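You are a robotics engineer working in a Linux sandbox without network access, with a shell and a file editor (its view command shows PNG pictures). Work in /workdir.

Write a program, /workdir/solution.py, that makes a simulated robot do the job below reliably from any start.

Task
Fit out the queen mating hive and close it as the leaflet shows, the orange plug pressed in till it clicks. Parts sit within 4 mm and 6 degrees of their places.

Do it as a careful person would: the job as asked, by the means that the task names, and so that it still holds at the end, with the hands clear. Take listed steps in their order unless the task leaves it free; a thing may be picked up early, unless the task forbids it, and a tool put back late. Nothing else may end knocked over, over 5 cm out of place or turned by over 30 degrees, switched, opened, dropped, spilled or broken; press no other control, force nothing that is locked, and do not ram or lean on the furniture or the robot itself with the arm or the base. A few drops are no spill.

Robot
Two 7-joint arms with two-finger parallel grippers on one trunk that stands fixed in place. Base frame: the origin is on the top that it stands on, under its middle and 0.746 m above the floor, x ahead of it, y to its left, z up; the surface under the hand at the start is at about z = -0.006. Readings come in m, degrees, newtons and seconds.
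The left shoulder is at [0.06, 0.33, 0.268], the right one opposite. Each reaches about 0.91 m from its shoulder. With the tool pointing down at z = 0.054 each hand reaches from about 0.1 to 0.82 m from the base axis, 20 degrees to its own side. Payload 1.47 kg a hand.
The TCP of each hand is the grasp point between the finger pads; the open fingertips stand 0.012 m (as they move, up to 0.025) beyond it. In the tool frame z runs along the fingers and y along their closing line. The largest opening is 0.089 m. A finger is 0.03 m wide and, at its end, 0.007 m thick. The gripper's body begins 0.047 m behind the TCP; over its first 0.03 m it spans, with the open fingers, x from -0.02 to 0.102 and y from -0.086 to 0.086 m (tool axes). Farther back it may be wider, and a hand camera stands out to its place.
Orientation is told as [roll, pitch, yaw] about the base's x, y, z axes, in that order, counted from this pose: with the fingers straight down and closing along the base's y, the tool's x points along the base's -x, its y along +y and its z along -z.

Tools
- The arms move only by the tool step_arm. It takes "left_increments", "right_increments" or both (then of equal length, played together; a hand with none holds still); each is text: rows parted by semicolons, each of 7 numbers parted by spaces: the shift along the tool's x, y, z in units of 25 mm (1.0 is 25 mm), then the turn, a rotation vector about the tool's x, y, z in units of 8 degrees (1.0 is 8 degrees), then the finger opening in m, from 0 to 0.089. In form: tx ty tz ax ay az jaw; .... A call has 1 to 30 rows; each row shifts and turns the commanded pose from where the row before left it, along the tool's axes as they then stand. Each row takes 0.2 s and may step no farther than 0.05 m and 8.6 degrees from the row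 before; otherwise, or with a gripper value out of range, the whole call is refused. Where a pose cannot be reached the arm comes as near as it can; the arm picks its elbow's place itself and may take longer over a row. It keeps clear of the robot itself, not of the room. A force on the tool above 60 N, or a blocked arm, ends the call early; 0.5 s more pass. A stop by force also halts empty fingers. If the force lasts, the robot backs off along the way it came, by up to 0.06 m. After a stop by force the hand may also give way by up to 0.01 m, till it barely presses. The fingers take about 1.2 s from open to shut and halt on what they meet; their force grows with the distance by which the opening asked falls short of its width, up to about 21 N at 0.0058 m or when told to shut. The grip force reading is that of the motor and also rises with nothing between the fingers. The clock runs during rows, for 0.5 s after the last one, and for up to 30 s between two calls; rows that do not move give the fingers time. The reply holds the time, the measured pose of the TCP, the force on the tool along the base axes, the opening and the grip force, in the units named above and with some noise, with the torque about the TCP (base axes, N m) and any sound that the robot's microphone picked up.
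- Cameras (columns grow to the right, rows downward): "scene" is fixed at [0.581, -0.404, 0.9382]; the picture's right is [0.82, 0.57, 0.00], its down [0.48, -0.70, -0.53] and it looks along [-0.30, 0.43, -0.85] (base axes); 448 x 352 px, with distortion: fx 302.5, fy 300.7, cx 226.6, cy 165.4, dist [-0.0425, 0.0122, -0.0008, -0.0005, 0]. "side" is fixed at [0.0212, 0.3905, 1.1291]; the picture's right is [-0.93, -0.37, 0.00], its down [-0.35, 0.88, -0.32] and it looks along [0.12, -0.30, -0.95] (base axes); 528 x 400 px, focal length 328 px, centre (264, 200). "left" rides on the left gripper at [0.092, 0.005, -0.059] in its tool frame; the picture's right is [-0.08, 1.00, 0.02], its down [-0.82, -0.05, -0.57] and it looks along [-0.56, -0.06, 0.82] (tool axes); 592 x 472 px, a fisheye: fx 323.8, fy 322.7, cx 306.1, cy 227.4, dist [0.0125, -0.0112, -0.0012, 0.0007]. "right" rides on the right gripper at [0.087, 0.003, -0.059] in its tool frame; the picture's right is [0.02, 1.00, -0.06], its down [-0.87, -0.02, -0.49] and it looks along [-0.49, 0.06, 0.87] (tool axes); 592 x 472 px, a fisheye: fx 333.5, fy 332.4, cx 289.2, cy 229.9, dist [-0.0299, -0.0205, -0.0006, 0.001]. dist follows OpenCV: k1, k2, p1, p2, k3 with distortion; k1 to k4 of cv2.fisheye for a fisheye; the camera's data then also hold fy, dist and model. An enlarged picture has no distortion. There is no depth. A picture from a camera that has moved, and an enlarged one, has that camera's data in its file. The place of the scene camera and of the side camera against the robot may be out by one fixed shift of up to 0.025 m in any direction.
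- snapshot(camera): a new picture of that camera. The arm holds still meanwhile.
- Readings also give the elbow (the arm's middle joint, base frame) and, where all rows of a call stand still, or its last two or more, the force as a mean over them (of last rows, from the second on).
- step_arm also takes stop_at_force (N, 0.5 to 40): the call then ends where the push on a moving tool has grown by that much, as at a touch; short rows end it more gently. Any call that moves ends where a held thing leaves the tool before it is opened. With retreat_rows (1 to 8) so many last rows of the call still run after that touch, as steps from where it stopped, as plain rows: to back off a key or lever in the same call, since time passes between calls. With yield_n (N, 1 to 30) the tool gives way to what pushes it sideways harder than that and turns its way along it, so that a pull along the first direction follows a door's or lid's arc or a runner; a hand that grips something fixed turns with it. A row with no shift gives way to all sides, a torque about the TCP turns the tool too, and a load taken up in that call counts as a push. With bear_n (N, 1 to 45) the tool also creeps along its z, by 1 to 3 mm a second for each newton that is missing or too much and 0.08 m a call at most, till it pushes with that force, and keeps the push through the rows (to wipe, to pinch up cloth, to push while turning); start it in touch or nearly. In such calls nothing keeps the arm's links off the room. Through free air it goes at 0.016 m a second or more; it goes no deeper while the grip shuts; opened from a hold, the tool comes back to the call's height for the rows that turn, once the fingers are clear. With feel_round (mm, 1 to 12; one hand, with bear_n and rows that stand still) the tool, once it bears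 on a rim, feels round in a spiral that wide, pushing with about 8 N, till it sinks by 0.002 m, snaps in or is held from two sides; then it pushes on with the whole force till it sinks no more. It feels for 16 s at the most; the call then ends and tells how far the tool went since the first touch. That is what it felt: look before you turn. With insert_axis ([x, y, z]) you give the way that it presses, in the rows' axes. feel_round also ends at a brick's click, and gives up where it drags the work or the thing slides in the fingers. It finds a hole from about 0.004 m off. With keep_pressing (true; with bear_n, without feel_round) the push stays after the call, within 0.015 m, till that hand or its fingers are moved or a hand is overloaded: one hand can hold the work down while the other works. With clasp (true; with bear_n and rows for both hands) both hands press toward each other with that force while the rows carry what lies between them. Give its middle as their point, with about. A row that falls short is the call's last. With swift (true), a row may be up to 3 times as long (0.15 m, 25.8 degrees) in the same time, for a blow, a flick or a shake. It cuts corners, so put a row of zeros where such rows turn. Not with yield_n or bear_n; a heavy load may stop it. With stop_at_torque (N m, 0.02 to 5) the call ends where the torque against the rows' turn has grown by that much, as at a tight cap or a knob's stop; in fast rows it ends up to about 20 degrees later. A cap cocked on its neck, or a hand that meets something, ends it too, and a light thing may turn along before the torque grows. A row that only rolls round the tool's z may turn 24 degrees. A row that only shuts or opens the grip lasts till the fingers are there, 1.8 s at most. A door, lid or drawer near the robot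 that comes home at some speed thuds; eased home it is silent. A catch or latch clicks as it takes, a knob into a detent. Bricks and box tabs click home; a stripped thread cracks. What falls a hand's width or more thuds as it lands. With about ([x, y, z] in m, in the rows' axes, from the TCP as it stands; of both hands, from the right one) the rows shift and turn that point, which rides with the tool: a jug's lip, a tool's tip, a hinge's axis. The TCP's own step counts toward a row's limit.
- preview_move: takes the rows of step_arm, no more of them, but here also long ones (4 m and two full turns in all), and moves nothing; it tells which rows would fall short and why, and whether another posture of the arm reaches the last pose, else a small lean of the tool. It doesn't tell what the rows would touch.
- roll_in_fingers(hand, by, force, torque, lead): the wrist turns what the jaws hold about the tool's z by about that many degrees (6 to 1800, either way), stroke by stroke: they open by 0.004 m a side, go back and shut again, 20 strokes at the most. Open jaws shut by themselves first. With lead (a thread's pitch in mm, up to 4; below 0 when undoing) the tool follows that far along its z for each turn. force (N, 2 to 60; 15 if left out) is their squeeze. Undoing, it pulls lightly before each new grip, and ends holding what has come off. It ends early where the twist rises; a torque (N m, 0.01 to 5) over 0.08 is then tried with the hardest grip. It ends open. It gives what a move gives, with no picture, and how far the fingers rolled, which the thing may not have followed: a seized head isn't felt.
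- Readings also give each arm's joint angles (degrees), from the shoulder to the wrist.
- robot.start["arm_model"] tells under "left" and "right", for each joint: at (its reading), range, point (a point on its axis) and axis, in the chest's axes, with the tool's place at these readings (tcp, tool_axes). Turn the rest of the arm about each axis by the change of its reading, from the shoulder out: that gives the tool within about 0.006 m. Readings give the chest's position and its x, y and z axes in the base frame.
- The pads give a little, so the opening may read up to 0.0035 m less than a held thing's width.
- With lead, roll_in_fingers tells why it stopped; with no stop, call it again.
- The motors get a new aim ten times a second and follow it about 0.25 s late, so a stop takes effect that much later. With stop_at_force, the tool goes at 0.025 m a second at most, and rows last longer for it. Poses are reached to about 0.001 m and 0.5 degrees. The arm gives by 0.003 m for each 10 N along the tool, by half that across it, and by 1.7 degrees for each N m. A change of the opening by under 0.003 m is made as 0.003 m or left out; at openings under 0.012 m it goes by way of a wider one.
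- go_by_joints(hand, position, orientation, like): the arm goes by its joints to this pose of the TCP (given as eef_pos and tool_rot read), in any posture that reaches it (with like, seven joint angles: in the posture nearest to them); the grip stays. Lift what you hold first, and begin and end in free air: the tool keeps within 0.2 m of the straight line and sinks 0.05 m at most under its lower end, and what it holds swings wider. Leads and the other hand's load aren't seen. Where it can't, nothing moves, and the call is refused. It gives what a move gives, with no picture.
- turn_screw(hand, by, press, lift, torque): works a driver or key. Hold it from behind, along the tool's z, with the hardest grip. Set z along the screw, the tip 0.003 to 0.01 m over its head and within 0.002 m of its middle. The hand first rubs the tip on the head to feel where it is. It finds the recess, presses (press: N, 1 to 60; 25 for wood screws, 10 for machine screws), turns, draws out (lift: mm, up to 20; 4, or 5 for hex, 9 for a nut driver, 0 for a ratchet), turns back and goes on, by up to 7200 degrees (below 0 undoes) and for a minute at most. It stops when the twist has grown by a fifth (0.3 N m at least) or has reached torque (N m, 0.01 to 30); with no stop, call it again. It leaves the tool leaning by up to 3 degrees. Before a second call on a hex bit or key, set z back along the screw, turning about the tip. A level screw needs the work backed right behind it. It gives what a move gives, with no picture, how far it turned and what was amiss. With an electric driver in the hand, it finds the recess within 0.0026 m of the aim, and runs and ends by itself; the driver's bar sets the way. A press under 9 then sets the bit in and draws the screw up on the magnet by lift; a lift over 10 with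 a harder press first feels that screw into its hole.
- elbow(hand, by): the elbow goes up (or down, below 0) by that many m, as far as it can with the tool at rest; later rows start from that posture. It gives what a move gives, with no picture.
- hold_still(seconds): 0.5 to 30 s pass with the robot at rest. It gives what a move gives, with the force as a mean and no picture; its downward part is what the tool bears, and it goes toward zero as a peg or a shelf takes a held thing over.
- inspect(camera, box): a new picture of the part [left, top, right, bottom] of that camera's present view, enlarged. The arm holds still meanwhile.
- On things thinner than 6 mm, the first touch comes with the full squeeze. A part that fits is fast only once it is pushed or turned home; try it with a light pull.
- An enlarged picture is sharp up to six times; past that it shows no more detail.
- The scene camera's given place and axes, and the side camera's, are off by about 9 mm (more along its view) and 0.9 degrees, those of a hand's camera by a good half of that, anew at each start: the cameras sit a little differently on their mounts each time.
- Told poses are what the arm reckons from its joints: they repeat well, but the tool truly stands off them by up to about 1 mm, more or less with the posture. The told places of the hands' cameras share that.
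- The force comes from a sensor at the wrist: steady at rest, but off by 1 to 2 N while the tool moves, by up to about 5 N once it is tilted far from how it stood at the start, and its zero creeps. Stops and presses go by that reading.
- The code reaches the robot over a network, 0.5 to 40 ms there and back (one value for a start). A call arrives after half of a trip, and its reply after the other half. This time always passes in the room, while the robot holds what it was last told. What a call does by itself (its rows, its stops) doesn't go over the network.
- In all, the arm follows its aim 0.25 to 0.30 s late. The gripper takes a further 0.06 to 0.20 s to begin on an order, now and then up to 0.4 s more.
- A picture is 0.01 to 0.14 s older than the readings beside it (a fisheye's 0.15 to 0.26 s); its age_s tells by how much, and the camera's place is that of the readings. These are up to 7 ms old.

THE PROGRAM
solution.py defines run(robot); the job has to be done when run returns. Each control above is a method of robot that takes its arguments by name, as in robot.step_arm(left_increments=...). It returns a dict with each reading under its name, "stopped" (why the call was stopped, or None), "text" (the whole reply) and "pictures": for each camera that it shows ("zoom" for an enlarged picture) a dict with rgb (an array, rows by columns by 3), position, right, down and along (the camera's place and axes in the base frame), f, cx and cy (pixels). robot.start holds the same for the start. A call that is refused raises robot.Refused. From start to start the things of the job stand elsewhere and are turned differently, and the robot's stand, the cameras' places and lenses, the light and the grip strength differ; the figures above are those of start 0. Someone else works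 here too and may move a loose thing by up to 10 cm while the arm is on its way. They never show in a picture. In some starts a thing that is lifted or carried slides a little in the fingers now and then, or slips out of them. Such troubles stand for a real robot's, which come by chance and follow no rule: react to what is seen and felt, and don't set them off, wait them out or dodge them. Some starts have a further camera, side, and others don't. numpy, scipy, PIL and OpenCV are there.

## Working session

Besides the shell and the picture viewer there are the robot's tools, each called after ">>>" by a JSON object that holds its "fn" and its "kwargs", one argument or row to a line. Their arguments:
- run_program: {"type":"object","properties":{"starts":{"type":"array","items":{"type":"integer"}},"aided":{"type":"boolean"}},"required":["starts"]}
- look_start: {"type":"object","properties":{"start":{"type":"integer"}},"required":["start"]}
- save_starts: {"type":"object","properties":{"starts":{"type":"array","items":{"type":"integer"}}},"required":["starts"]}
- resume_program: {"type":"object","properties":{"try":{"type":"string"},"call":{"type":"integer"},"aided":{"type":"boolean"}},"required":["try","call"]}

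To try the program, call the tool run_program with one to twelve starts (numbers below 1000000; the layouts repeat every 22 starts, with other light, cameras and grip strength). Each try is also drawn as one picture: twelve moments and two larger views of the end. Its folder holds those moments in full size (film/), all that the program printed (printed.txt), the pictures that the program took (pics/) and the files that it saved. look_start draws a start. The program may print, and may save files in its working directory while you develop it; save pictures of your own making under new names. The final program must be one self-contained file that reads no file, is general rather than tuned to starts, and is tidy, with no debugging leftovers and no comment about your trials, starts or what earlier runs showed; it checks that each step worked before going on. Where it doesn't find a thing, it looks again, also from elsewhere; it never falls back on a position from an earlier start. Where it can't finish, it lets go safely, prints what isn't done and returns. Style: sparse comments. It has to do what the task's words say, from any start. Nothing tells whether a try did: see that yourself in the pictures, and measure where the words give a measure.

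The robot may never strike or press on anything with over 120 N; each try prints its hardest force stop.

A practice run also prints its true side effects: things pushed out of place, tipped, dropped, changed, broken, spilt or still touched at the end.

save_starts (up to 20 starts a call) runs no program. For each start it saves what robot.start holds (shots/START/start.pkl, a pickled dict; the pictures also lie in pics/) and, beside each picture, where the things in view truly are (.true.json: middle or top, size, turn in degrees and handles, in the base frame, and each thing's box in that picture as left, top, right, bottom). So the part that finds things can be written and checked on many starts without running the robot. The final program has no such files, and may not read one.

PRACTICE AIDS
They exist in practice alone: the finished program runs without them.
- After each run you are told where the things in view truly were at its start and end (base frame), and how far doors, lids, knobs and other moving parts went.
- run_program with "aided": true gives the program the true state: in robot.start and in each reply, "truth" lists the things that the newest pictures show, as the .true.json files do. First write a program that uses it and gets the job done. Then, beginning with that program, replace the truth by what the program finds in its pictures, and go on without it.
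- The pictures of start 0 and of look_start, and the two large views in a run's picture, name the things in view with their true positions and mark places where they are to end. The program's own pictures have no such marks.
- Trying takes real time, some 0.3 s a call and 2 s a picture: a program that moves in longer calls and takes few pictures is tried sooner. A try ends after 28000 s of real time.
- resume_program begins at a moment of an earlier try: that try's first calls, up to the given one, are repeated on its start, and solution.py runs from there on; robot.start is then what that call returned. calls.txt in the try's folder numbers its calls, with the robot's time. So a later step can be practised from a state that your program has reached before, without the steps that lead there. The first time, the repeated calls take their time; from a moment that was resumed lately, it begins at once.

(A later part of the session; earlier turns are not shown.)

```bash
cd /workdir && cat src/f_plan.py src/g_hand.py
```

```text
# ---------------------------------------------------------------- choosing how to take a part

Handle = namedtuple("Handle", "spots yaws width depths spin tilts asides",
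                    defaults=[1.5, (0, 15, -15, 30, -30, 45, 60), [0]])
Grip = namedtuple("Grip", "cost pose width spot spin")
Station = namedtuple("Station", "cost arm pose joints hover helper pull giver", defaults=(None, 0, None))
Move = namedtuple("Move", "cost arm grip start host seat drop end")

# Where the fingers go, in mm: onto a spot from its +z, closing along its y once that is turned by one of the yaws.
# Spin is how many degrees the handle may roll between the pads.
HANDLES = {
    FEEDER: [Handle([shift(z=103)], (0, 180), 8, (24, 16), 1.5)],
    FLOAT: [Handle([shift(z=96)], range(0, 360, 90), 12, (16, 12), 15)],
    EXCLUDER: [Handle([shift(0, y, 101) for y in (0, 30, -30)], (90, 270), 10, (9, 5), 1.5)],
    FRAME: [Handle([shift(0, y, 95) for y in (0, 30, -30)], (90, 270), 20, (9, 5), 1.5)],
    LID: [Handle([shift(z=30)], range(0, 360, 45), 19.6, (17,), 10)],
    CROWN: [Handle([shift(x, 0, 30) for x in (42, -42)], (90, 270), 19.6, (17,), 10)],
    PLUG: [Handle([turn(z=roll) @ shift(-11, 0, 44) @ turn(y=-90) for roll in (0, 20, -20)], (0, 180), 22, (20, 13), 0),
           Handle([shift(z=45)], range(0, 360, 90), 22, (14,), 0)],
    ROOF: [Handle([shift(z=82)], (0, 180), 20, (17,), 1)],
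}


def from_side(x, y, z, rolls=(0, 180)):
    return [turn(z=roll) @ shift(x, side * y, z) @ turn(y=90) for roll in rolls for side in {1, -np.sign(y) or 1}]


# More places to take a part by, once it has fallen over; some of them with the edge of the pads.
PAD, PLAY = 0.015, 0.008
SLIGHT, STEEP = (0, 15, -15, 30, -30), (0, 25, -25, 45, -45, 60, -60)
FALLEN_HANDLES = {
    FEEDER: [Handle(from_side(22.4, 0, 98.2), (0, 180), 8, [20], 1.5, [0], (PAD, -PAD)),
             Handle([*from_side(55.2, 0, 45, (90, 270)), turn(y=180) @ turn(z=90)], (0, 180), 50.6, [20], 1.5, STEEP)],
    FLOAT: [Handle(from_side(6, 0, 32, range(0, 360, 30)), (0, 180), 12, [15], 15, STEEP),
            Handle(from_side(20, 0, 4, range(0, 360, 90)), (90, 270), 8, [12], 1.5, STEEP)],
    EXCLUDER: [Handle(from_side(5, 57.5, 98), (90, 270), 6, [8], 1.5, [0], (PAD, -PAD)),
               Handle([*from_side(56, 0, 40, (90, 270)), turn(y=180) @ turn(z=90)], (0, 180), 4, [15], 1.5, STEEP)],
    FRAME: [Handle(from_side(10, 31, 88), (90, 270), 14, [5], 1.5, SLIGHT),
            Handle(from_side(8.9, 49.5, 35), (0, 180), 5, [4.2], 1.5, SLIGHT),
            Handle([*from_side(52, 0, 35, (90, 270)), turn(y=180) @ turn(z=90)], (0, 180), 16, [12], 1.5, STEEP)],
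    LID: [Handle([turn(y=180)], (90, 270), 68, [12], 1.5, STEEP),
          Handle(from_side(34, 0, 4) + from_side(65.5, 0, 4, (90, 270)), (90, 270), 8, [18], 1.5, SLIGHT)],
    CROWN: [Handle(from_side(75.5, 0, 4) + from_side(65.5, 0, 4, (90, 270)), (90, 270), 8, [18], 1.5, SLIGHT)],
    PLUG: [Handle(from_side(11, 0, 22.3, [180]), (90, 270), 44.5, [17], 0, STEEP)],
}
STAND_WEIGHT, HOLD_DOWN, HARDEST_PULL = 4.5, 35, 12


def tilted(tilt, gap):
    """The TCP of a hand that leans round its closing line, with the pads' lower corner near the origin."""
    corner = PAD * np.sin(np.radians(tilt))
    return shift(x=-corner, z=abs(corner)) @ turn(y=tilt) @ FINGERS_DOWN @ shift(z=-fingertip(gap))


def grips(part):
    """Poses of the TCP in the part's axes."""
    scale, fallen = part.scale[0] * MM, bool(lean(part.pose) > 20)
    rolled = turn(z=heading(-part.pose[2]) if part.shape is PLUG else 0)
    for handle in HANDLES[part.shape] + fallen * FALLEN_HANDLES.get(part.shape, []):
        spots, yaws, width, depths, spin, tilts, asides = handle
        for spot, yaw, tilt, depth, aside in itertools.product(spots, yaws, tilts, depths, asides):
            place = rolled @ shift(*spot[:3, 3] * (scale - 1)) @ spot @ turn(z=yaw) @ shift(z=-depth * scale)
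            pose = place @ shift(x=aside) @ tilted(tilt, width * scale)
            misses = sum(np.allclose(pose, missed, atol=0.001) for missed in part.missed)
            yield Grip(abs(spot[1, 3]) / 30 + 3 * (1 - depth / depths[0]) + misses, pose, width * scale, place, spin)


def release_gap(grip):
    return max(grip.width + 0.004, 0.014)


def backed(pose, distance):
    """The TCP's pose drawn back and up, in the plane of the pads."""
    return pose @ shift(*(pose[2, :3] * [1, 0, 1] - UP) * distance / 2)


def slant(pose):
    return lean(pose @ FINGERS_DOWN)


def hand_fits(pose, gap, things):
    balls = np.vstack([gripper_balls(backed(pose, distance), gap) for distance in (0, 0.015, 0.04)])
    return all((thing.distance(balls[:, :3]) > 1.1 * balls[:, 3]).all() for thing in things)


def station(bench, arm, pose, gap, things, part=None, giver=None):
    """How the arm stands with the hand at the pose and lifted clear above it, and at what cost; or None."""
    beside = giver.end.joints if giver else PARKED
    joints = arm.posture(pose, beside=beside)
    if joints is None or pose[2, 0] < -0.55 or arm.room(joints, gap, things).min() < -0.001:
        return None
    crowding = 8 * np.exp(-arm.own_room(joints, gap, beside=beside) / 0.02) if giver else 0
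    load, lowest = (part.put(inv(pose) @ part.pose), part.bottom) if part else (None, pose[2, 3] - 0.03)
    for height in (0.19, 0.165, 0.145, 0.12, 0.06):
        lifted = backed(pose, height - 0.04) if giver else shift(z=max(bench.level + height - lowest, 0.03)) @ pose
        hover = arm.posture(lifted, OPEN, beside)
        if hover is not None and arm.room(hover, OPEN, things, load).min() > 0.008:
            cost = max(arm.strain(joints), arm.strain(hover)) + 8 * (0.19 - height) + crowding
            return Station(cost, arm, pose, joints, hover, giver=giver)
    return None


def stations(bench, pose, gap, things, part=None, giver=None):
    if not hand_fits(pose, gap, things + [part] if part else things):
        return []
    arms = [giver.arm.other] if giver else bench.arms
    return [found for arm in arms if (found := station(bench, arm, pose, gap, things, part, giver))]


def presses(bench, point, things):
    """The ways to set the shut fingertips on a point, the easiest first."""
    found = [press._replace(cost=press.cost + tilt / 40)
             for tilt, yaw in itertools.product((0, 20, 40, 55, 70), range(0, 360, 30))
             for press in stations(bench, shift(*point) @ turn(z=yaw) @ tilted(tilt, 0), 0, things)]
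    return sorted(found, key=lambda press: press.cost)


def hold_downs(bench, part):
    """The ways to press on the stand's end boards or on its rails, out of the way that the part is to come up."""
    stand, things = bench.stand, bench.obstacles()
    things += [part.put(shift(z=z) @ part.pose @ turn(z=yaw)) for z in (0.04, 0.11) for yaw in (-9, 9)]
    taken = sorted([-131, 131] + [stand.local(thing.middle)[0] for thing in bench.things if thing.host is stand])
    spots = [*itertools.product((-131, 131), (-45, 0, 45)), *itertools.product(np.add(taken[1:], taken[:-1]) / 2, (-62, 62))]
    return [(np.array(spot), presses(bench, stand.world((*spot, 102)), things)) for spot in spots]


def steadied(stand, start, downs):
    """The station with a helper: the other hand holding the stand down where that allows the hardest pull."""
    def levers(spot):
        return np.append(STAND.high.max(0)[:2] - spot, STAND.high.max(0)[:2] + spot)

    def pull(spot, force=HOLD_DOWN):
        steadying = 0.85 * force * levers(spot) + STAND_WEIGHT * levers(0)
        return min(*steadying / levers(stand.local(start.pose[:3, 3])[:2]), HARDEST_PULL)

    options = [(2 * (HARDEST_PULL / pull(spot) - 1) + down.cost / 3, pull(spot), down)
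               for spot, ways in downs for down in ways if down.arm is not start.arm]
    for cost, allowed, down in sorted(options, key=lambda option: option[0]):
        if all(start.arm.own_room(joints, OPEN, beside=down.joints) > 0.025 for joints in (start.joints, start.hover)):
            return start._replace(cost=start.cost + cost, helper=down, pull=allowed)
    return start._replace(cost=start.cost + 10, pull=pull(0, 0))


def best_move(bench, part, host, seats, limit=np.inf, giver=None):
    """The easiest way to bring the part to one of the seats, which are poses in the host's axes; or None."""
    things, held = bench.obstacles(part), part.host in bench.arms
    choices = [part.host.grip._replace(pose=inv(part.host.load.pose))] if held else list(grips(part))
    downs = hold_downs(bench, part) if part.pinched and not giver else None

    @cache
    def starts(choice):
        if held:
            return [Station(0, part.host, None, None, None)]
        found = stations(bench, part.pose @ choices[choice].pose, choices[choice].width + PLAY, things, part, giver)
        return [steadied(bench.stand, start, downs) for start in found] if downs else found

    options = sorted((grip.cost + (slant(part.pose @ grip.pose) / 90) ** 2 + (slant(seat @ grip.pose) / 35) ** 2, i, j)
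                     for i, grip in enumerate(choices) for j, seat in enumerate(seats)
                     if slant(part.pose @ grip.pose) < 70 and slant(seat @ grip.pose) < 65)
    best = None
    for cost, i, j in options:
        if cost + 0.1 > limit or not starts(i):
            continue
        grip, goal = choices[i], host.pose @ seats[j]
        drops = (drop for drop in np.arange(20) * MM
                 if hand_fits(shift(z=drop) @ goal @ grip.pose, release_gap(grip), things))
        for drop, start in itertools.product(itertools.islice(drops, 1), starts(i)):
            placed = part.put(shift(z=drop) @ goal)
            if end := station(bench, start.arm, placed.pose @ grip.pose, grip.width, things, placed):
                total = cost + start.cost + end.cost + 0.6 * (drop / 0.006) ** 2
                if total < limit:
                    best, limit = Move(total, start.arm, grip, start, host, seats[j], drop, end), total
    return best


def free_seats(bench, part, upright=True):
    """Poses of the part, upright or as it lies, on the emptiest spots of the table, in the table's axes."""
    spots = np.array([(x, y, 0.01) for x in np.arange(0.2, 0.56, 0.02) for y in np.arange(-0.55, 0.56, 0.02)
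                      if cv2.pointPolygonTest(bench.ground, (x, y), True) > 0.07])
    room = np.min([thing.distance(spots) for thing in bench.rivals(part)], 0)
    resting = part.put(shift()) if upright and part.shape is not PLUG else part
    centred = shift(*-resting.middle[:2], -resting.bottom) @ resting.pose
    for _ in range(8):
        spot = spots[room.argmax()]
        if room.max() > part.radius + 0.01:
            yield from (shift(*spot[:2]) @ turn(z=yaw) @ centred for yaw in range(0, 360, 60))
        room[norm(spots - spot) < 0.12] = 0


def handover(bench, part, host, seats):
    """A move in which one hand picks the part up and holds it out, top first, for the other one to take."""
    best = None
    for facing, tilt, roll in itertools.product((90, -90, 125, -125), (35, 55), range(0, 360, 90)):
        offer = shift(0.38, 0, 0.26) @ turn(z=facing) @ turn(y=tilt) @ turn(z=roll) @ shift(z=-part.shape.height * MM)
        if giver := best_move(bench, part, bench.table, [offer]):
            with bench.imagining(part, bench.table.pose @ offer):
                move = best_move(bench, part, host, seats, best.cost - giver.cost if best else np.inf, giver)
            best = move._replace(cost=move.cost + giver.cost) if move else best
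    return best


def next_move(bench, part, host, seats):
    """A move to one of the seats or, where that is awkward, to a spot from which it will be easy; or None."""
    best = best_move(bench, part, host, seats)
    awkward = not best or best.cost > 2.8 and part.host is None
    for seat in free_seats(bench, part) if awkward and part.shape not in HANGING else ():
        with bench.imagining(part, bench.table.pose @ seat):
            second = best_move(bench, part, host, seats, min(3, best.cost - 1) if best else 3)
        if second and (first := best_move(bench, part, bench.table, [seat])):
            return first
    return best or handover(bench, part, host, seats)


def plan_move(bench, part, host, seats):
    """The next move; failing that, one that lays the part elsewhere just as it lies; or None."""
    move = next_move(bench, part, host, seats)
    for seat in () if move else free_seats(bench, part, upright=False):
        if first := best_move(bench, part, bench.table, [seat]):
            with bench.imagining(part, bench.table.pose @ seat):
                if next_move(bench, part, host, seats):
                    return first
    return move


def drags(bench, part):
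    """Ways to draw a part over the table toward open ground: a press on its top, and a shift."""
    def room(way, lift=0.0):
        return min(thing.distance(part.world(part.shape.creases[::3, :3]) + way + lift * UP).min() for thing in things)

    def merit(way):
        moved = part.put(shift(*way) @ part.pose)
        fits = any(hand_fits(moved.pose @ grip.pose, grip.width + 2 * PLAY, things) for grip in choices)
        return min(room(way), room(way, 0.08)) - 0.2 * norm(way) + 0.1 * fits

    things, presses_on_top = bench.rivals(part), []
    choices = [grip for grip in grips(part) if hand_fits(part.pose @ grip.pose, grip.width + PLAY, [part, bench.table])]
    for along in (0.5, 0.1, 0.9):
        column = part.world((0, 0, along * part.shape.height)) + np.arange(0, 0.08, MM)[:, None] * UP
        presses_on_top += presses(bench, column[part.distance(column) < 0.003][-1], bench.obstacles())
    ways = [length * turn(z=yaw)[:3, 0] for length in (0.03, 0.06, 0.09) for yaw in range(0, 360, 20)]
    for way in sorted(ways, key=merit, reverse=True):
        path = np.linspace(0.1, 1, 10)[:, None] * way
        if (cv2.pointPolygonTest(bench.ground, tuple((part.middle + way)[:2]), True) > 0
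                and min(map(room, path)) > min(room(0), 0.003) - 0.002):
            yield from ((down, way) for down in presses_on_top
                        if all(hand_fits(shift(*step) @ down.pose, 0, things) for step in path))
# ---------------------------------------------------------------- handling parts

DRIFT = (5, 5, 0, 0, 0, 2)
FREE_WEIGHT = 1.6
NECK = 0.079
GIVE = np.array([0.15, 0.15, 0.43]) * MM
NUDGES = [(0, 0, 0), (0, 1.3, 0), (0, -1.3, 0), (1.4, 0, 0.6), (-1.4, 0, 0.6), (-1.4, 0, -0.6), (1.4, 0, -0.6),
          (0, 2.5, 0), (0, -2.5, 0)]


def grasp(bench, arm, part, grip):
    """Goes down from above the part and shuts the fingers on it; gives the force reading of the empty hand."""
    part.missed.append(grip.pose)
    for jaw in (max(OPEN, grip.width + PLAY), grip.width + PLAY):
        view = arm.look(part.middle, part.radius + 0.02)
        if not bench.track(part, [view], ANYHOW if part.host else ON_TABLE) and view.covers(part):
            raise Lost(part)
        arm.jaw, goal = jaw, part.pose @ grip.pose
        if arm.feel(backed(goal, 0.04), 7, 0.01):
            raise Lost(part, "has something in its way")
    if not arm.feel(goal, 4, 0.004):
        arm.settle(goal)
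    unladen = arm.weigh()
    if norm((arm.pose - goal)[:3, 3]) < 0.0035:
        arm.set_jaw(0)
    if abs(arm.gap - grip.width) > 0.004 or arm.gap < SHUT:
        arm.set_jaw(jaw)
        arm.line(backed(goal, 0.04), 0.01)
        raise Lost(part, "is not between the fingers")
    part.missed.pop()
    arm.held, arm.load, arm.grip = part, part.put(inv(arm.pose) @ part.pose), grip
    return unladen


def take(bench, part, move):
    arm, start, pull, giver = move.arm, move.start, move.start.pull, move.start.giver
    if giver:
        if part.host is not giver.arm:
            take(bench, part, giver)
        bench.send(giver.arm, giver.end.joints)
        part.pose = giver.arm.pose @ giver.arm.load.pose
    elif start.helper:
        pull *= min(1, bear_down(bench, start.helper, HOLD_DOWN, 0.024) / HOLD_DOWN)
    else:
        bench.park(arm.other)
    arm.travel(start.hover, bench.no_go() + [part])
    part.home = part.pose
    unladen = pull_free(bench, arm, part, move.grip, pull) if part.pinched else grasp(bench, arm, part, move.grip)
    if part.host is bench.stand and part.shape in HANGING:
        draw_out(bench, arm, part, unladen)
    part.host, part.pinched = arm, False
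    if giver:
        let_go(giver.arm, 0.06)
        giver.arm.set_jaw(OPEN)
    arm.feel(shift(z=0.015) @ arm.pose, 8, 0.004)
    arm.rise(arm.links(start.hover)[3][2, 3] - arm.pose[2, 3], 0.015)
    if start.helper:
        lift_clear(bench, arm.other)


def depth_in(stand, arm):
    """How deep the held part still is between the stand's rails."""
    arm.held.pose = arm.pose @ arm.load.pose
    return stand.at(z=100)[2, 3] - arm.held.bottom


def draw_out(bench, arm, part, unladen):
    """Lifts a part out of the stand. If the rails pinch just a frame's neck, the stand's weight strips them off."""
    def hangs_free(seconds):
        return (unladen - arm.weigh(seconds))[2] < (3 if part.pinched else 1) * FREE_WEIGHT

    step = 0.003
    while (depth := depth_in(bench.stand, arm)) > 0:
        arm.rise(step, 0.004)
        if hangs_free(0.5):
            step = min(2 * step, 0.024)
        elif not (part.shape is FRAME and depth > NECK * part.scale[2] and any(hangs_free(10) for _ in range(30))):
            arm.rise(-step, 0.002)
            part.pinched = True
            raise Failed(f"the {part.name} is pinched in the stand")


def pull_free(bench, arm, part, grip, pull):
    """Draws a pinched part up stroke by stroke, with a fresh grip for each, since it creeps out of the fingers."""
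    for _ in range(15):
        unladen = grasp(bench, arm, part, grip)
        if pull_steadily(bench, arm, np.clip(pull, 2.5, 0.6 * arm.squeeze), unladen):
            return unladen
        let_go(arm)
    raise Jammed(f"the {part.name} does not come out of the stand")


def pull_steadily(bench, arm, pull, unladen):
    """Keeps up an upward pull for one stroke, yielding to twist; tells whether the part came free."""
    course, begun, heights = arm.pose, arm.readings["clock"], []
    last_stroke = depth_in(bench.stand, arm) < 0.018
    while (depth_in(bench.stand, arm) > 0.012 or last_stroke) and (arm.readings["clock"] - begun) * pull < 5500:
        push, risen = arm.force - unladen, arm.pose[2, 3] - course[2, 3]
        if pull + push[2] > 0.7:
            course = about(course[:3, 3], turn(z=3 * np.trunc(arm.torque[2] / 0.6))) @ course
            arm.line(shift(*(push * GIVE)[:2], risen + 0.0015) @ course)
            if (unladen - arm.weigh(2))[2] < FREE_WEIGHT and risen > 0.004:
                return True
        else:
            arm.wait(10)
            heights.append(risen)
            if len(heights) > 15 and risen < heights[-16] + 0.001:
                raise Jammed(f"the {arm.held.name} sticks fast between the stand's rails")
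    return False


def bear_down(bench, down, force, reach):
    """Sets the shut fingers down and pushes on till the force is reached or something clicks; gives the force."""
    arm = down.arm
    bench.send(arm, down.hover)
    arm.set_jaw(0)
    arm.line(shift(z=0.012) @ down.pose, 0.01)
    unladen, clicks = arm.weigh(), arm.clicks
    if not arm.feel(shift(z=-0.012) @ down.pose, 4, 0.002):
        raise Failed("the fingers met nothing to press on")
    for _ in np.arange(0, reach, 0.0015):
        push = arm.force - unladen
        if push[2] > force or arm.clicks > clicks:
            break
        arm.line(shift(*(push * GIVE)[:2], -0.0015) @ arm.pose)
    return (arm.force - unladen)[2]


def drag_clear(bench, part):
    for down, way in itertools.islice(drags(bench, part), 1):
        bear_down(bench, down, 3, 0.003)
        down.arm.feel(shift(*way) @ down.arm.pose, 8, 0.005)


def let_go(arm, back=0.0):
    """Opens the fingers a little and slides them off, upward or straight back."""
    arm.held = arm.load = None
    arm.set_jaw(release_gap(arm.grip))
    arm.line(arm.pose @ (shift(z=-back) if back else shift(*arm.pose[2, :3] * [0.035, 0, 0.035])), 0.005)


def lift_clear(bench, arm):
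    """Lets go of anything but a carried part, and lifts the hand over all that stands on the table."""
    if arm.jaw == 0 and arm.gap > SHUT and not (arm.held and arm.held.host is arm):
        let_go(arm)
    for _ in range(3):
        hand = arm.balls(arm.joints, arm.gap, arm.load)[0]
        lacking = bench.level + 0.17 - (hand[:, 2] - hand[:, 3]).min()
        if lacking > 0.003:
            arm.feel(shift(z=lacking) @ arm.pose, 6, 0.005)
    if not arm.load:
        arm.set_jaw(OPEN)


def back_off(bench):
    for arm in sorted(bench.arms, key=lambda arm: -arm.gap):
        with suppress(Failed):
            lift_clear(bench, arm)


def sight(bench, move, eyes):
    """Looks how the load sits in the fingers, and tells whether its host is in view too."""
    arm, part = move.arm, move.arm.held
    part.pose = arm.pose @ arm.load.pose
    views = [eye.look((move.host.pose @ move.seat)[:3, 3] * [1, 1, 0] + (bench.level + 0.13) * UP, 0.2) for eye in eyes]
    least = PLAIN[BOX] if move.host is bench.box else 0.27
    found = move.host is bench.table or any(bench.track(move.host, [view], DRIFT, least=least) for view in views)
    for view in views[1:]:
        bench.register(view)
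    edge_on = part.shape in HANGING and len(eyes) == 1
    slide, swing = (1, 0.4) if edge_on else (6, 8)
    if bench.track(part, views, (slide, 1, slide, 1.5, swing, arm.grip.spin), part.pose @ arm.grip.spot, 0.15):
        arm.load = part.put(inv(arm.pose) @ part.pose)
    return found


def over_seat(move, height, nudge=NUDGES[0]):
    return shift(z=height) @ move.host.at(*nudge[:2]) @ move.seat @ turn(z=nudge[2]) @ inv(move.arm.load.pose)


def altitude(move):
    return move.arm.pose[2, 3] - over_seat(move, 0)[2, 3]


def lower(move, height, slack):
    """Lowers the load to this height over its seat. Where it catches on a rim, it is slid aside till it goes on."""
    caught = None
    for nudge in NUDGES:
        if caught:
            move.arm.feel(over_seat(move, caught - 0.0007, nudge), 8, 0.001)
        if not move.arm.feel(over_seat(move, height or -0.005, np.divide(nudge, 2)), 2.5, 0.0025):
            return height > 0
        if altitude(move) < max(slack, height + 0.0025):
            return True
        if not caught or altitude(move) < caught - 0.004:
            caught = altitude(move)
    return False


def put(bench, part, move, stages, slack):
    """Lowers the part into its seat, looking and correcting at each of the stages: heights over the seat."""
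    def call_onlooker():
        if arm.other not in eyes and move.host is not bench.table:
            bench.onlooker(arm.other, part)
            eyes.append(arm.other)

    arm, eyes = move.arm, [move.arm]
    bench.send(arm, move.end.hover)
    if not sight(bench, move, eyes):
        call_onlooker()
        if not sight(bench, move, eyes):
            raise Lost(bench.box)
    for height in (np.clip(altitude(move), stages[0], stages[0] + 0.025), stages[0]):
        arm.feel(over_seat(move, height), 4, 0.01)
    for stage, below in zip(stages, [*stages[1:], move.drop]):
        for _ in range(3):
            sight(bench, move, eyes)
            arm.settle(over_seat(move, stage))
            if lower(move, below, slack):
                break
            arm.line(over_seat(move, stage), 0.005)
            call_onlooker()
        else:
            raise Failed(f"the {part.name} does not go in")
    part.pose, part.host = move.host.pose @ move.seat, None if move.host is bench.table else bench.box
    let_go(arm)
    arm.jaw = OPEN
    arm.line(backed(arm.pose, 0.04), 0.02)
    if part.host:
        views = [eye.look(part.middle, part.radius + 0.04) for eye in eyes]
        bench.track(move.host, views, DRIFT)
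        if not bench.track(part, views, (4, 4, 12, 4, 4, 4), least=PLAIN[part.shape]):
            raise Lost(part)


def seated(part, host, seats):
    """Whether the part is in one of the seats; the plug stands proud till it is pressed."""
    proud = 0.011 if part.shape is PLUG else 0.003
    for seat in seats if part.host is (host.host or host) else ():
        place = part.put(host.pose @ seat)
        miss = part.middle - place.middle
        if norm(miss[:2]) < 0.0035 and miss[2] < proud and norm(rotvec(inv(place.pose) @ part.pose)) < 5:
            return True
    return False
```

```bash
cd /workdir && ls dev runs && cat dev/t_common.py dev/t_rec.py dev/t_drop.py && cat dev/e.sh dev/o.sh dev/mv.sh dev/tm.py dev/sub.py dev/rlib.py
```

```text
dev:
MUJOCO_LOG.TXT
c1.py
c2.py
cal.pkl
cal0.pkl
cal0.py
e.sh
explib.py
m_box.py
m_parts.py
m_stand.py
meas.py
mj.py
mj2.py
mj3.py
mj4.py
mj5.py
mont.py
mv.sh
o.sh
o1.py
o2.py
o3.py
o_fall.py
o_fall2.py
o_hold.py
o_meet.py
o_plan.py
o_plug.py
o_pull.py
o_twist.py
plotlay.py
r1.py
r10.py
r11.py
r12.py
r13.py
r14.py
r2.py
r20.py
r21.py
r22.py
r23.py
r24.py
r25.py
r3.py
r4.py
r5.py
r6.py
r7.py
r8.py
r9.py
res.py
rlib.py
sub.py
t_common.py
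t_drop.py
t_len.py
t_pull.py
t_rec.py
t_res.py
t_seek.py
t_twist.py
t_twist2.py
tm.py
truth.py
tw.py
v0.py
v1.py
v10.py
v11.py
v2.py
v3.py
v4.py
v5.py
v6.py
v7.py
v8.py
v9.py
vlib.py

runs:
003_start0
004_start0
005_start0
006_start0
007_start0
008_start0
008_start13
008_start19
009_start0
009_start19
010_start3
010_start5
011_start0
011_start1
011_start16
011_start19
011_start3
011_start5
012_start0
012_start1
012_start11
012_start13
012_start14
012_start17
012_start5
012_start6
013_start0
013_start1
013_start13
013_start14
013_start16
013_start19
013_start3
013_start8
014_start24
015_start22
015_start25
015_start27
015_start30
015_start31
015_start34
015_start36
015_start37
015_start41
016_start30
016_start36
016_start41
017_start36
017_start41
018_start4
019_start20
019_start9
020_start20
021_start20
022_start20
023_start20
024_start44
024_start45
024_start46
024_start49
024_start50
024_start51
024_start52
024_start62
025_start66
025_start67
025_start68
025_start71
025_start73
025_start74
025_start76
025_start78
026_start71
027_start100
027_start101
027_start102
027_start104
027_start106
027_start109
027_start88
027_start89
027_start93
027_start94
027_start96
027_start99
028_start112
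028_start114
028_start117
028_start119
028_start120
028_start125
029_start112
029_start117
029_start120
029_start125
029_start136
029_start141
029_start152
import pickle, time
np.set_printoptions(suppress=True, linewidth=200, precision=2)
_out = [None]
def log(*a):
    if _out[0] is None: _out[0] = open('out.txt', 'w')
    print(*a, file=_out[0], flush=True)
SHAPES = {'blue hive box': BOX, 'comb frame': FRAME, 'cork float': FLOAT, 'crown board': CROWN, 'hive roof': ROOF, 'narrow feeder lid': LID,
          'orange queen cell plug': PLUG, 'plug block': BLOCK, 'white syrup feeder': FEEDER, 'wire queen excluder': EXCLUDER}
def true_thing(t):
    size = np.array(t['size']) / MM
    pose = shift(*t['centre'][:2], t['foot_top_z'][0]) @ turn(z=t['yaw'])
    if t['name'] == 'frame stand': return Thing(t['name'], STAND, pose, size / [274, 154, 100])
    if t['name'] not in SHAPES:
        y = np.linspace(-size[1] / 2, size[1] / 2, 7)
        return Thing(t['name'], Shape([(-size[0] / 2, size[0] / 2, y[i], y[i + 1], 0, size[2] * (i + 1) / 6, WHITE) for i in range(6)]), pose)
    shape = SHAPES[t['name']]; nominal = shape.high.max(0) - shape.low.min(0); s = size.max() / nominal.max()
    if shape is BOX: pose = pose @ shift(y=0.015 * s)
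    return Thing(t['name'], shape, pose, s)
import traceback, base64, zlib
NAMES = {'box': 'blue hive box', 'frame': 'comb frame', 'float': 'cork float', 'crown board': 'crown board', 'roof': 'hive roof', 'lid': 'narrow feeder lid', 'stand': 'frame stand',
         'plug': 'orange queen cell plug', 'plug block': 'plug block', 'feeder': 'white syrup feeder', 'excluder': 'wire queen excluder'}
SHAPE_NAME = {v: k for k, v in list(globals().items()) if isinstance(v, Shape)}
D = dict(truth=[], views=[], fits=[], n=0, bench=None, calls=None)
LIMIT = 3000; RESUME = None; STOP_AFTER = 99; SKIP = ()
def pack(t): return (t.name, SHAPE_NAME.get(t.shape), t.pose.copy(), t.scale.copy())
def unpack(p): return Thing(p[0], globals()[p[1]], p[2], p[3])
def fmt(v, d=1): return '[' + ' '.join('%.*f' % (d, x) for x in v) + ']'
def truth_of(t, T=None):
    c = t.world((t.shape.low.min(0) + t.shape.high.max(0)) / 2); T = [u for u in (D['truth'] if T is None else T) if u['name'] == NAMES.get(t.name)]
    return (min(T, key=lambda u: norm(c - u['centre'])) if T else None), c
def err(t, T=None):
    u, c = truth_of(t, T)
    if u is None: return '-'
    return '%s y%.1f t%.0f/%d' % (fmt((c - u['centre']) / MM), (heading(t.pose[:3, 0]) - u['yaw'] + 45) % 90 - 45, lean(t.pose), u['tilt'])
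def now(): return '%4.0f #%d' % (D['bench'].arms[0].readings['clock'], D['n'])
_call = Arm.call
def call(self, control, **k):
    if time.time() - D.setdefault('t0', time.time()) > LIMIT or self.readings['clock'] - D.setdefault('c0', self.readings['clock']) > LIMIT: log(now(), 'TIME UP'); raise KeyboardInterrupt
    D['n'] += 1
    if D['calls'] is None: D['calls'] = open('moves.txt', 'w')
    try: r = _call(self, control, **k)
    except Failed as f:
        print(now(), self.side[0], control, 'FAILED', f, file=D['calls'], flush=True); log(now(), 'CALL FAILED', str(f)[:200], *(isinstance(f, Lost) and [self.readings['stopped'], fmt(self.pose[:3, 3] / MM), self.gap] or []))
        if control == 'go_by_joints' and isinstance(f, NoWay):
            m = inv(self.pose) @ self.links(np.array(k['like']))[3]; D['n'] += 1
            log('   from', fmt(self.joints, 0), 'to', fmt(k['like'], 0), self.robot.preview_move(**{self.side + '_increments': ' '.join('%.5f' % v for v in (*m[:3, 3] / .025, *rotvec(m) / 8, self.jaw))})['text'][35:130])
        raise
    if 'truth' in r and control in ('snapshot', 'inspect'): D['truth'] = r['truth']
    extra = [l for l in r['text'].split('\n') if not l.startswith(('left', 'right', 'clock', 'chest'))]
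    print(now(), self.side[0], control, fmt(self.pose[:3, 3] / MM), fmt(self.force), 'gap %.1f' % (self.gap / MM), 'Tz %.2f' % r.get(self.side + '_wrist_torque', [0, 0, 0])[2], 'miss ' + fmt((self.pose - D['target'])[:3, 3] / MM) + '%.1f' % norm(rotvec(inv(self.pose) @ D['target'])) if control == 'step_arm' else '', ' | '.join(extra)[:300], file=D['calls'], flush=True)
    return r
Arm.call = call
def rows(self, target, step, _rows=Arm.rows):
    D['target'] = target; return _rows(self, target, step)
Arm.rows = rows
_look = Arm.look
def look(self, target, radius):
    v = _look(self, target, radius); v.id = len(D['views'])
    D['views'].append(dict(n=D['n'], side=self.side, lens={k: x for k, x in v.lens.items() if k != 'rgb'}, truth=D['truth'], png=cv2.imencode('.jpg', v.lens['rgb'], [1, 97, 7, 0x111111])[1],
                           rd={k: x for k, x in self.readings.items() if k not in ('pictures', 'truth', 'text', 'arm_model')}))
    return v
Arm.look = look
def track(self, thing, views, spread, frame=None, least=SEEN, _track=Bench.track):
    before = thing.put(thing.pose); D['fits'].append((pack(thing), [v.id for v in views], spread, [pack(o) for o in self.others(thing)], frame, thing.host in self.arms))
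    ok = _track(self, thing, views, spread, frame, least); f = np.eye(4) if frame is None else frame
    log(now(), '  track', len(D['fits']) - 1, thing.name, 'held' * (thing.host in self.arms), '%.2f' % D['last'].score, 'd', fmt((D['last'].middle - before.middle) @ f[:3, :3] / MM), fmt(rotvec(D['last'].pose @ inv(before.pose)) @ f[:3, :3]), 'err', err(D['last']), '' if ok else 'NOT SEEN')
    return ok
Bench.track = track
_fit = fit
def fit(*a, **k):
    D['last'] = _fit(*a, **k)
    if D.get('rum') is not None and a[2] is ANYHOW: D['rum'].append(D['last'])
    return D['last']
def rummage(self, thing, spot, host, seat, _r=Bench.rummage):
    D['rum'] = []; n = len(D['views']); t0 = time.process_time(); D.setdefault('rums', []).append((state(self), self.things.index(thing), spot))
    ok = _r(self, thing, spot, host, seat); top = sorted(D['rum'][-6:], key=lambda s: -s.score)[:1]; D['rum'] = None
    log(now(), 'RUMMAGE', thing.name, ok, 'views %d-%d' % (n, len(D['views']) - 1), *['top %.2f %s' % (s.score, err(s)) for s in top], 'at', fmt(thing.middle / MM, 0), err(thing), getattr(thing.host, 'name', None), '%.0fs' % (time.process_time() - t0))
    return ok
Bench.rummage = rummage
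_plan = plan_move
def plan_move(bench, part, host, seats):
    D.setdefault('plans', []).append((state(bench), bench.things.index(part), seats))
    m = _plan(bench, part, host, seats)
    if not m: log(now(), 'PLAN', len(D['plans']) - 1, 'NONE'); return m
    g = m.start.giver; log(now(), 'PLAN', len(D['plans']) - 1, part.name, 'HANDOVER w%.0f s%.0f' % (g.grip.width / MM, slant(part.pose @ g.grip.pose)) if g else '', m.arm.side, 'to', m.host.name, 'slant %.0f/%.0f drop %.0f cost %.1f' % (slant(part.pose @ m.grip.pose), slant(m.seat @ m.grip.pose), m.drop / MM, m.cost), 'pull %.1f' % m.start.pull if m.start.pull else '', 'at %s slant %.0f' % (fmt(bench.stand.local(m.start.helper.pose[:3, 3]), 0), slant(m.start.helper.pose)) if m.start.helper else ''); return m
_print = print
def print(*a, **k):
    if 'file' not in k: log(now(), 'SAY', *a)
    else: _print(*a, **k)
def state(b):
    return dict(homes=[t.home for t in b.things], things=[pack(t) for t in b.things], hosts=[b.things.index(t.host) if t.host in b.things else None for t in b.things], furniture=[pack(t) for t in b.furniture], n=D['n'],
                cams=[(a.camera.lens, a.camera.size, a.camera.mount, a.camera.pose) for a in b.arms], model=b.arms[0].robot.start['arm_model'], ground=b.ground)
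def restore(robot, S):
    robot.start.update(arm_model=S['model'], pictures={h: dict(c[0], rgb=np.zeros((472, 592, 3), np.uint8)) for h, c in zip(('left', 'right'), S['cams'])})
    b = _Bench(robot); b.things = [unpack(p) for p in S['things']]; b.furniture = [unpack(p) for p in S['furniture']]; D['n'] = S['n']
    for t, h in zip(b.things, S['hosts']): t.host = None if h is None else b.things[h]
    for a, c in zip(b.arms, S['cams']): a.camera.lens, a.camera.size, a.camera.mount, a.camera.pose = c
    if b.things: b.table, b.box, b.stand = b.furniture[0], b.things[0], ([t for t in b.things if t.shape is STAND] + [None])[0]
    b.survey = lambda: None; b.ground = S.get('ground')
    if b.ground is None and b.things: b.ground = cv2.convexHull(np.vstack([a.shoulder for a in b.arms] + [t.outline() for t in b.things])[:, :2].astype(np.float32))
    return b
_Bench = Bench
def Bench(robot):
    D['bench'] = restore(robot, pickle.loads(zlib.decompress(base64.b64decode(RESUME)))) if RESUME else _Bench(robot); return D['bench']
_fit_part = fit_part
def fit_part(bench, step):
    k = ALL_STEPS.index(step); pickle.dump(state(bench), open('state%d.pkl' % k, 'wb')); log(now(), 'STEP', k, step.name)
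    if k == 0:
        T = [u for v in D['views'] for u in v['truth']]; log('scale %.4f level %.1f' % (bench.box.scale[0], bench.level / MM))
        for t in bench.things: log('   found', t.name, '%.2f' % t.score, err(t, T))
    if k >= STOP_AFTER: raise KeyboardInterrupt
    return _fit_part(bench, step)
ALL_STEPS = list(STEPS)
_run = run
def run(robot):
    STEPS[:] = [s for i, s in enumerate(ALL_STEPS) if i not in SKIP]
    try: _run(robot)
    except KeyboardInterrupt: pass
    except Exception: log(traceback.format_exc()); _print('CRASH')
    log(now(), 'END')
    pickle.dump(dict(views=D['views'], fits=D['fits'], rums=D.get('rums'), plans=D.get('plans'), state=state(D['bench'])), open('rec.pkl', 'wb'))
DROPS = {0: .5, 1: 1, 2: .6, 3: .4, 4: .7, 6: .5, 8: .5, 9: .5, 10: .5, 11: .5}
_put = put
def put(bench, part, move, *a):
    k = D['k']; rng = np.random.default_rng([k, int(abs(bench.arms[0].robot.start['pictures']['left']['position'][0]) * 1e5)])
    if k not in D.setdefault('dropped', set()) and rng.random() < DROPS.get(k, 0):
        D['dropped'].add(k); arm = move.arm; f = rng.choice([0, 0.3, 0.5, 0.7, 1]); bench.park(arm.other)
        j = arm.joints + f * (move.end.hover - arm.joints); p = (arm.links(j)[3] @ arm.load.pose)[:3, 3]
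        if f and cv2.pointPolygonTest(bench.ground, (float(p[0]), float(p[1])), True) > 0.05 and arm.room(j, arm.gap, bench.no_go(), arm.load).min() > 0.01: arm.travel(j, bench.no_go())
        log(now(), 'DROP', part.name, f, fmt(arm.pose[:3, 3] / MM, 0))
        load, arm.load = arm.load, None; arm.set_jaw(min(arm.gap + 0.02, WIDEST)); arm.load = load; arm.set_jaw(0)
    D['dropped'].add(k)
    return _put(bench, part, move, *a)
_fp = fit_part
def fit_part(bench, step):
    D['k'] = ALL_STEPS.index(step)
    part = next(t for t in bench.things if t.name == step.name and t.host is not bench.box)
    try: _fp(bench, step)
    except Failed as f:
        log(now(), 'GAVE UP', f); clear_hands(bench); part.name = 'stray'
        if part.host is bench.box or D['k'] in (0, 9): raise
#!/bin/bash
# e.sh run from to [drop pattern] [width]
grep -v "${4:-found\|STEP\|CALL FAILED\|   from}" /workdir/runs/$1/out.txt | awk -v a=$2 -v b=$3 '{n=substr($2,2)+0} n>=a && n<=b' | sed 's/track //; s/^ *[0-9]* //; s/  */ /g; s/-0\.0/0/g; s/\b0\./\./g; s/ at \[\([^]]*\)\] \[[^]]*\] y[^ ]* t[^ ]*/ at \1/' | cut -c1-${5:-130}
#!/bin/bash
# o.sh run [pattern to drop]
grep -v "${2:-found\|box  0.[3-9]}" /workdir/runs/$1/out.txt | sed 's/track //; s/  */ /g; s/-0\.0/0/g; s/\b0\./\./g' | cut -c1-${3:-130}
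#!/bin/bash
# mv.sh run from to
awk -v a=$2 -v b=$3 '{n=substr($2,2)+0} n>=a && n<=b' /workdir/runs/$1/moves.txt | sed -E 's/(left|right) joints allow[^|]*//; s/ Tz [-0-9.]+//; s/step_arm/s/; s/hold_still/h/; s/stopped in row [0-9]+ .[a-z ]*.: the force on the tool changed[^|]*/TOUCH/; s/  */ /g' | cut -c1-${4:-120}
import pickle,sys,numpy as np
# tm.py run name...: when things truly moved
R=pickle.load(open(f'/workdir/runs/{sys.argv[1]}/rec.pkl','rb'))
for name in sys.argv[2:]:
    last=None; out=[]
    for i,v in enumerate(R['views']):
        for u in v['truth']:
            if name in u['name']:
                c=np.array(u['centre'])*1000
                if last is None or np.abs(c-last).max()>2: out.append('v%d-%d #%d %s y%d'%(li if last is not None else 0,i,v['n'],np.rint(c).astype(int),u['yaw'])); last=c
                li=i
    print(name,*out[:14],sep=' | ')
def sub(f,a,b):
    f='/workdir/'+f; s=open(f).read(); assert s.count(a)==1,(f,a,s.count(a)); open(f,'w').write(s.replace(a,b))
def between(f,a,b,new):
    f='/workdir/'+f; s=open(f).read(); assert s.count(a)==1,(f,a,s.count(a)); i=s.index(a); j=s.index(b,i+1) if b else len(s); open(f,'w').write(s[:i]+new+s[j:])
from vlib import *
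import solution,glob,builtins
print=builtins.print
class Rec:
    def __init__(s,name):
        s.path=glob.glob(f'/workdir/runs/{name}')[0]; R=pickle.load(open(s.path+'/rec.pkl','rb')); s.R=R; s.fits=R['fits']; s.cache={}
        s.B=restore(Fake(dict(R['views'][0]['rd'])),R['state'])
    def view(s,i):
        if i not in s.cache:
            if len(s.cache)>25: s.cache.clear()
            d=s.R['views'][i]; s.B.arms[0].readings.update(d['rd']); a=s.B.arms[d['side']=='right']
            v=View(a.camera,dict(d['lens'],rgb=cv2.imdecode(d['png'],1)),np.vstack([b for a in s.B.arms for b in a.balls(a.joints,a.gap)])); v.truth=d['truth']; v.tool=a.pose; v.id=i; s.cache[i]=v
        return s.cache[i]
    def case(s,k):
        t,ids,spread,others,frame,held=s.fits[k]
        return unpack(t),[s.view(i) for i in ids],spread,[unpack(o) for o in others],frame
def sheet(ims,cols,size,f='a.jpg'):
    ims=[cv2.resize(im,(size,size*im.shape[0]//im.shape[1]),interpolation=cv2.INTER_AREA) for im in ims]; h=max(i.shape[0] for i in ims)
    ims=[np.pad(i,((0,h-i.shape[0]),(0,0),(0,0))) for i in ims]; ims+=[0*ims[0]]*(-len(ims)%cols)
    cv2.imwrite('/workdir/view/'+f,np.vstack([np.hstack(ims[i:i+cols]) for i in range(0,len(ims),cols)])[...,::-1])
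def surveys(pat='*'):
    for f in sorted(glob.glob(f'/workdir/runs/{pat}/state0.pkl')):
        try: r=Rec(f.split('/')[-2])
        except Exception: continue
        r.S=pickle.load(open(f,'rb')); r.name=f.split('/')[-2]; r.ids=[i for i,d in enumerate(r.R['views']) if d['n']<=r.S['n']]
        T={}
        for i in r.ids:
            for u in r.R['views'][i]['truth']: T[(u['name'],*np.round(u['centre'],2))]=u
        r.T=list(T.values()); r.things=[unpack(p) for p in r.S['things']]
        yield r
```

```bash
cd /workdir && grep -n "STEP\|SAY\|DROP\|GAVE" runs/029_start136/out.txt | head -30 | cut -c1-140; echo; grep -n "STEP\|SAY\|DROP\|GAVE" runs/029_start152/out.txt | head -50 | cut -c1-140
```

```text
9: 194 #114 STEP 0 feeder
35: 246 #146 STEP 1 float
39: 281 #165 DROP float 0.5 [255 -80 286]
41: 284 #167 SAY float: the float slipped out of the fingers
57: 470 #279 SAY float: the float does not go in
67: 591 #364 SAY float: the float does not go in
77: 710 #449 SAY float: the float does not go in
87: 830 #533 SAY float: the float does not go in
100: 965 #627 SAY float: the float does not go in
115:1092 #715 SAY float: the float does not go in
127:1136 #745 SAY float: the float is not where it was
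133:1166 #766 SAY float: the float cannot be gripped where it lay
137:1229 #788 SAY float: the float cannot be gripped where it lay
141:1282 #807 SAY float: the float cannot be gripped where it lay
145:1337 #827 SAY float: the float cannot be gripped where it lay
148:1401 #849 GAVE UP the float could not be put in its place
149:1429 #853 SAY Stopped: the float could not be put in its place. Not done: float, float, excluder, frame, frame, frame, frame, lid, crown

9: 324 #202 STEP 0 feeder
29: 354 #220 DROP feeder 0.0 [286 -229 283]
31: 357 #222 SAY feeder: the feeder slipped out of the fingers
44: 477 #279 STEP 1 float
48: 510 #296 DROP float 1.0 [365 211 285]
50: 512 #298 SAY float: the float slipped out of the fingers
62: 620 #352 STEP 2 float
66: 642 #364 DROP float 0.0 [528 168 285]
68: 645 #366 SAY float: the float slipped out of the fingers
82: 788 #436 STEP 3 excluder
86: 829 #465 DROP excluder 0.5 [400 142 312]
88: 832 #467 SAY excluder: the excluder slipped out of the fingers
103: 942 #527 STEP 4 frame
107: 980 #554 DROP frame 0.0 [433 -172 290]
109: 983 #556 SAY frame: the frame slipped out of the fingers
127:1129 #634 STEP 5 frame
130:1133 #637 SAY frame: the frame is not where it was
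146:1260 #707 STEP 6 frame
150:1300 #735 DROP frame 0.5 [433 184 311]
152:1302 #737 SAY frame: the frame slipped out of the fingers
168:1443 #810 STEP 7 frame
180:1510 #856 STEP 8 lid
190:1548 #882 STEP 9 crown board
194:1572 #895 DROP crown board 0.0 [189 735 219]
196:1574 #897 SAY crown board: the crown board slipped out of the fingers
207:1663 #943 STEP 10 plug
211:1683 #955 SAY plug: stopped in row 1 (left hand): the force on the tool passed its limit at 60 N (the readings are from after the stop);
214:1700 #963 SAY plug: the plug is not where it was
225:1810 #1021 SAY plug: the plug is not between the fingers
238:1904 #1072 SAY plug: the plug is not between the fingers
254:2074 #1168 STEP 11 roof
```

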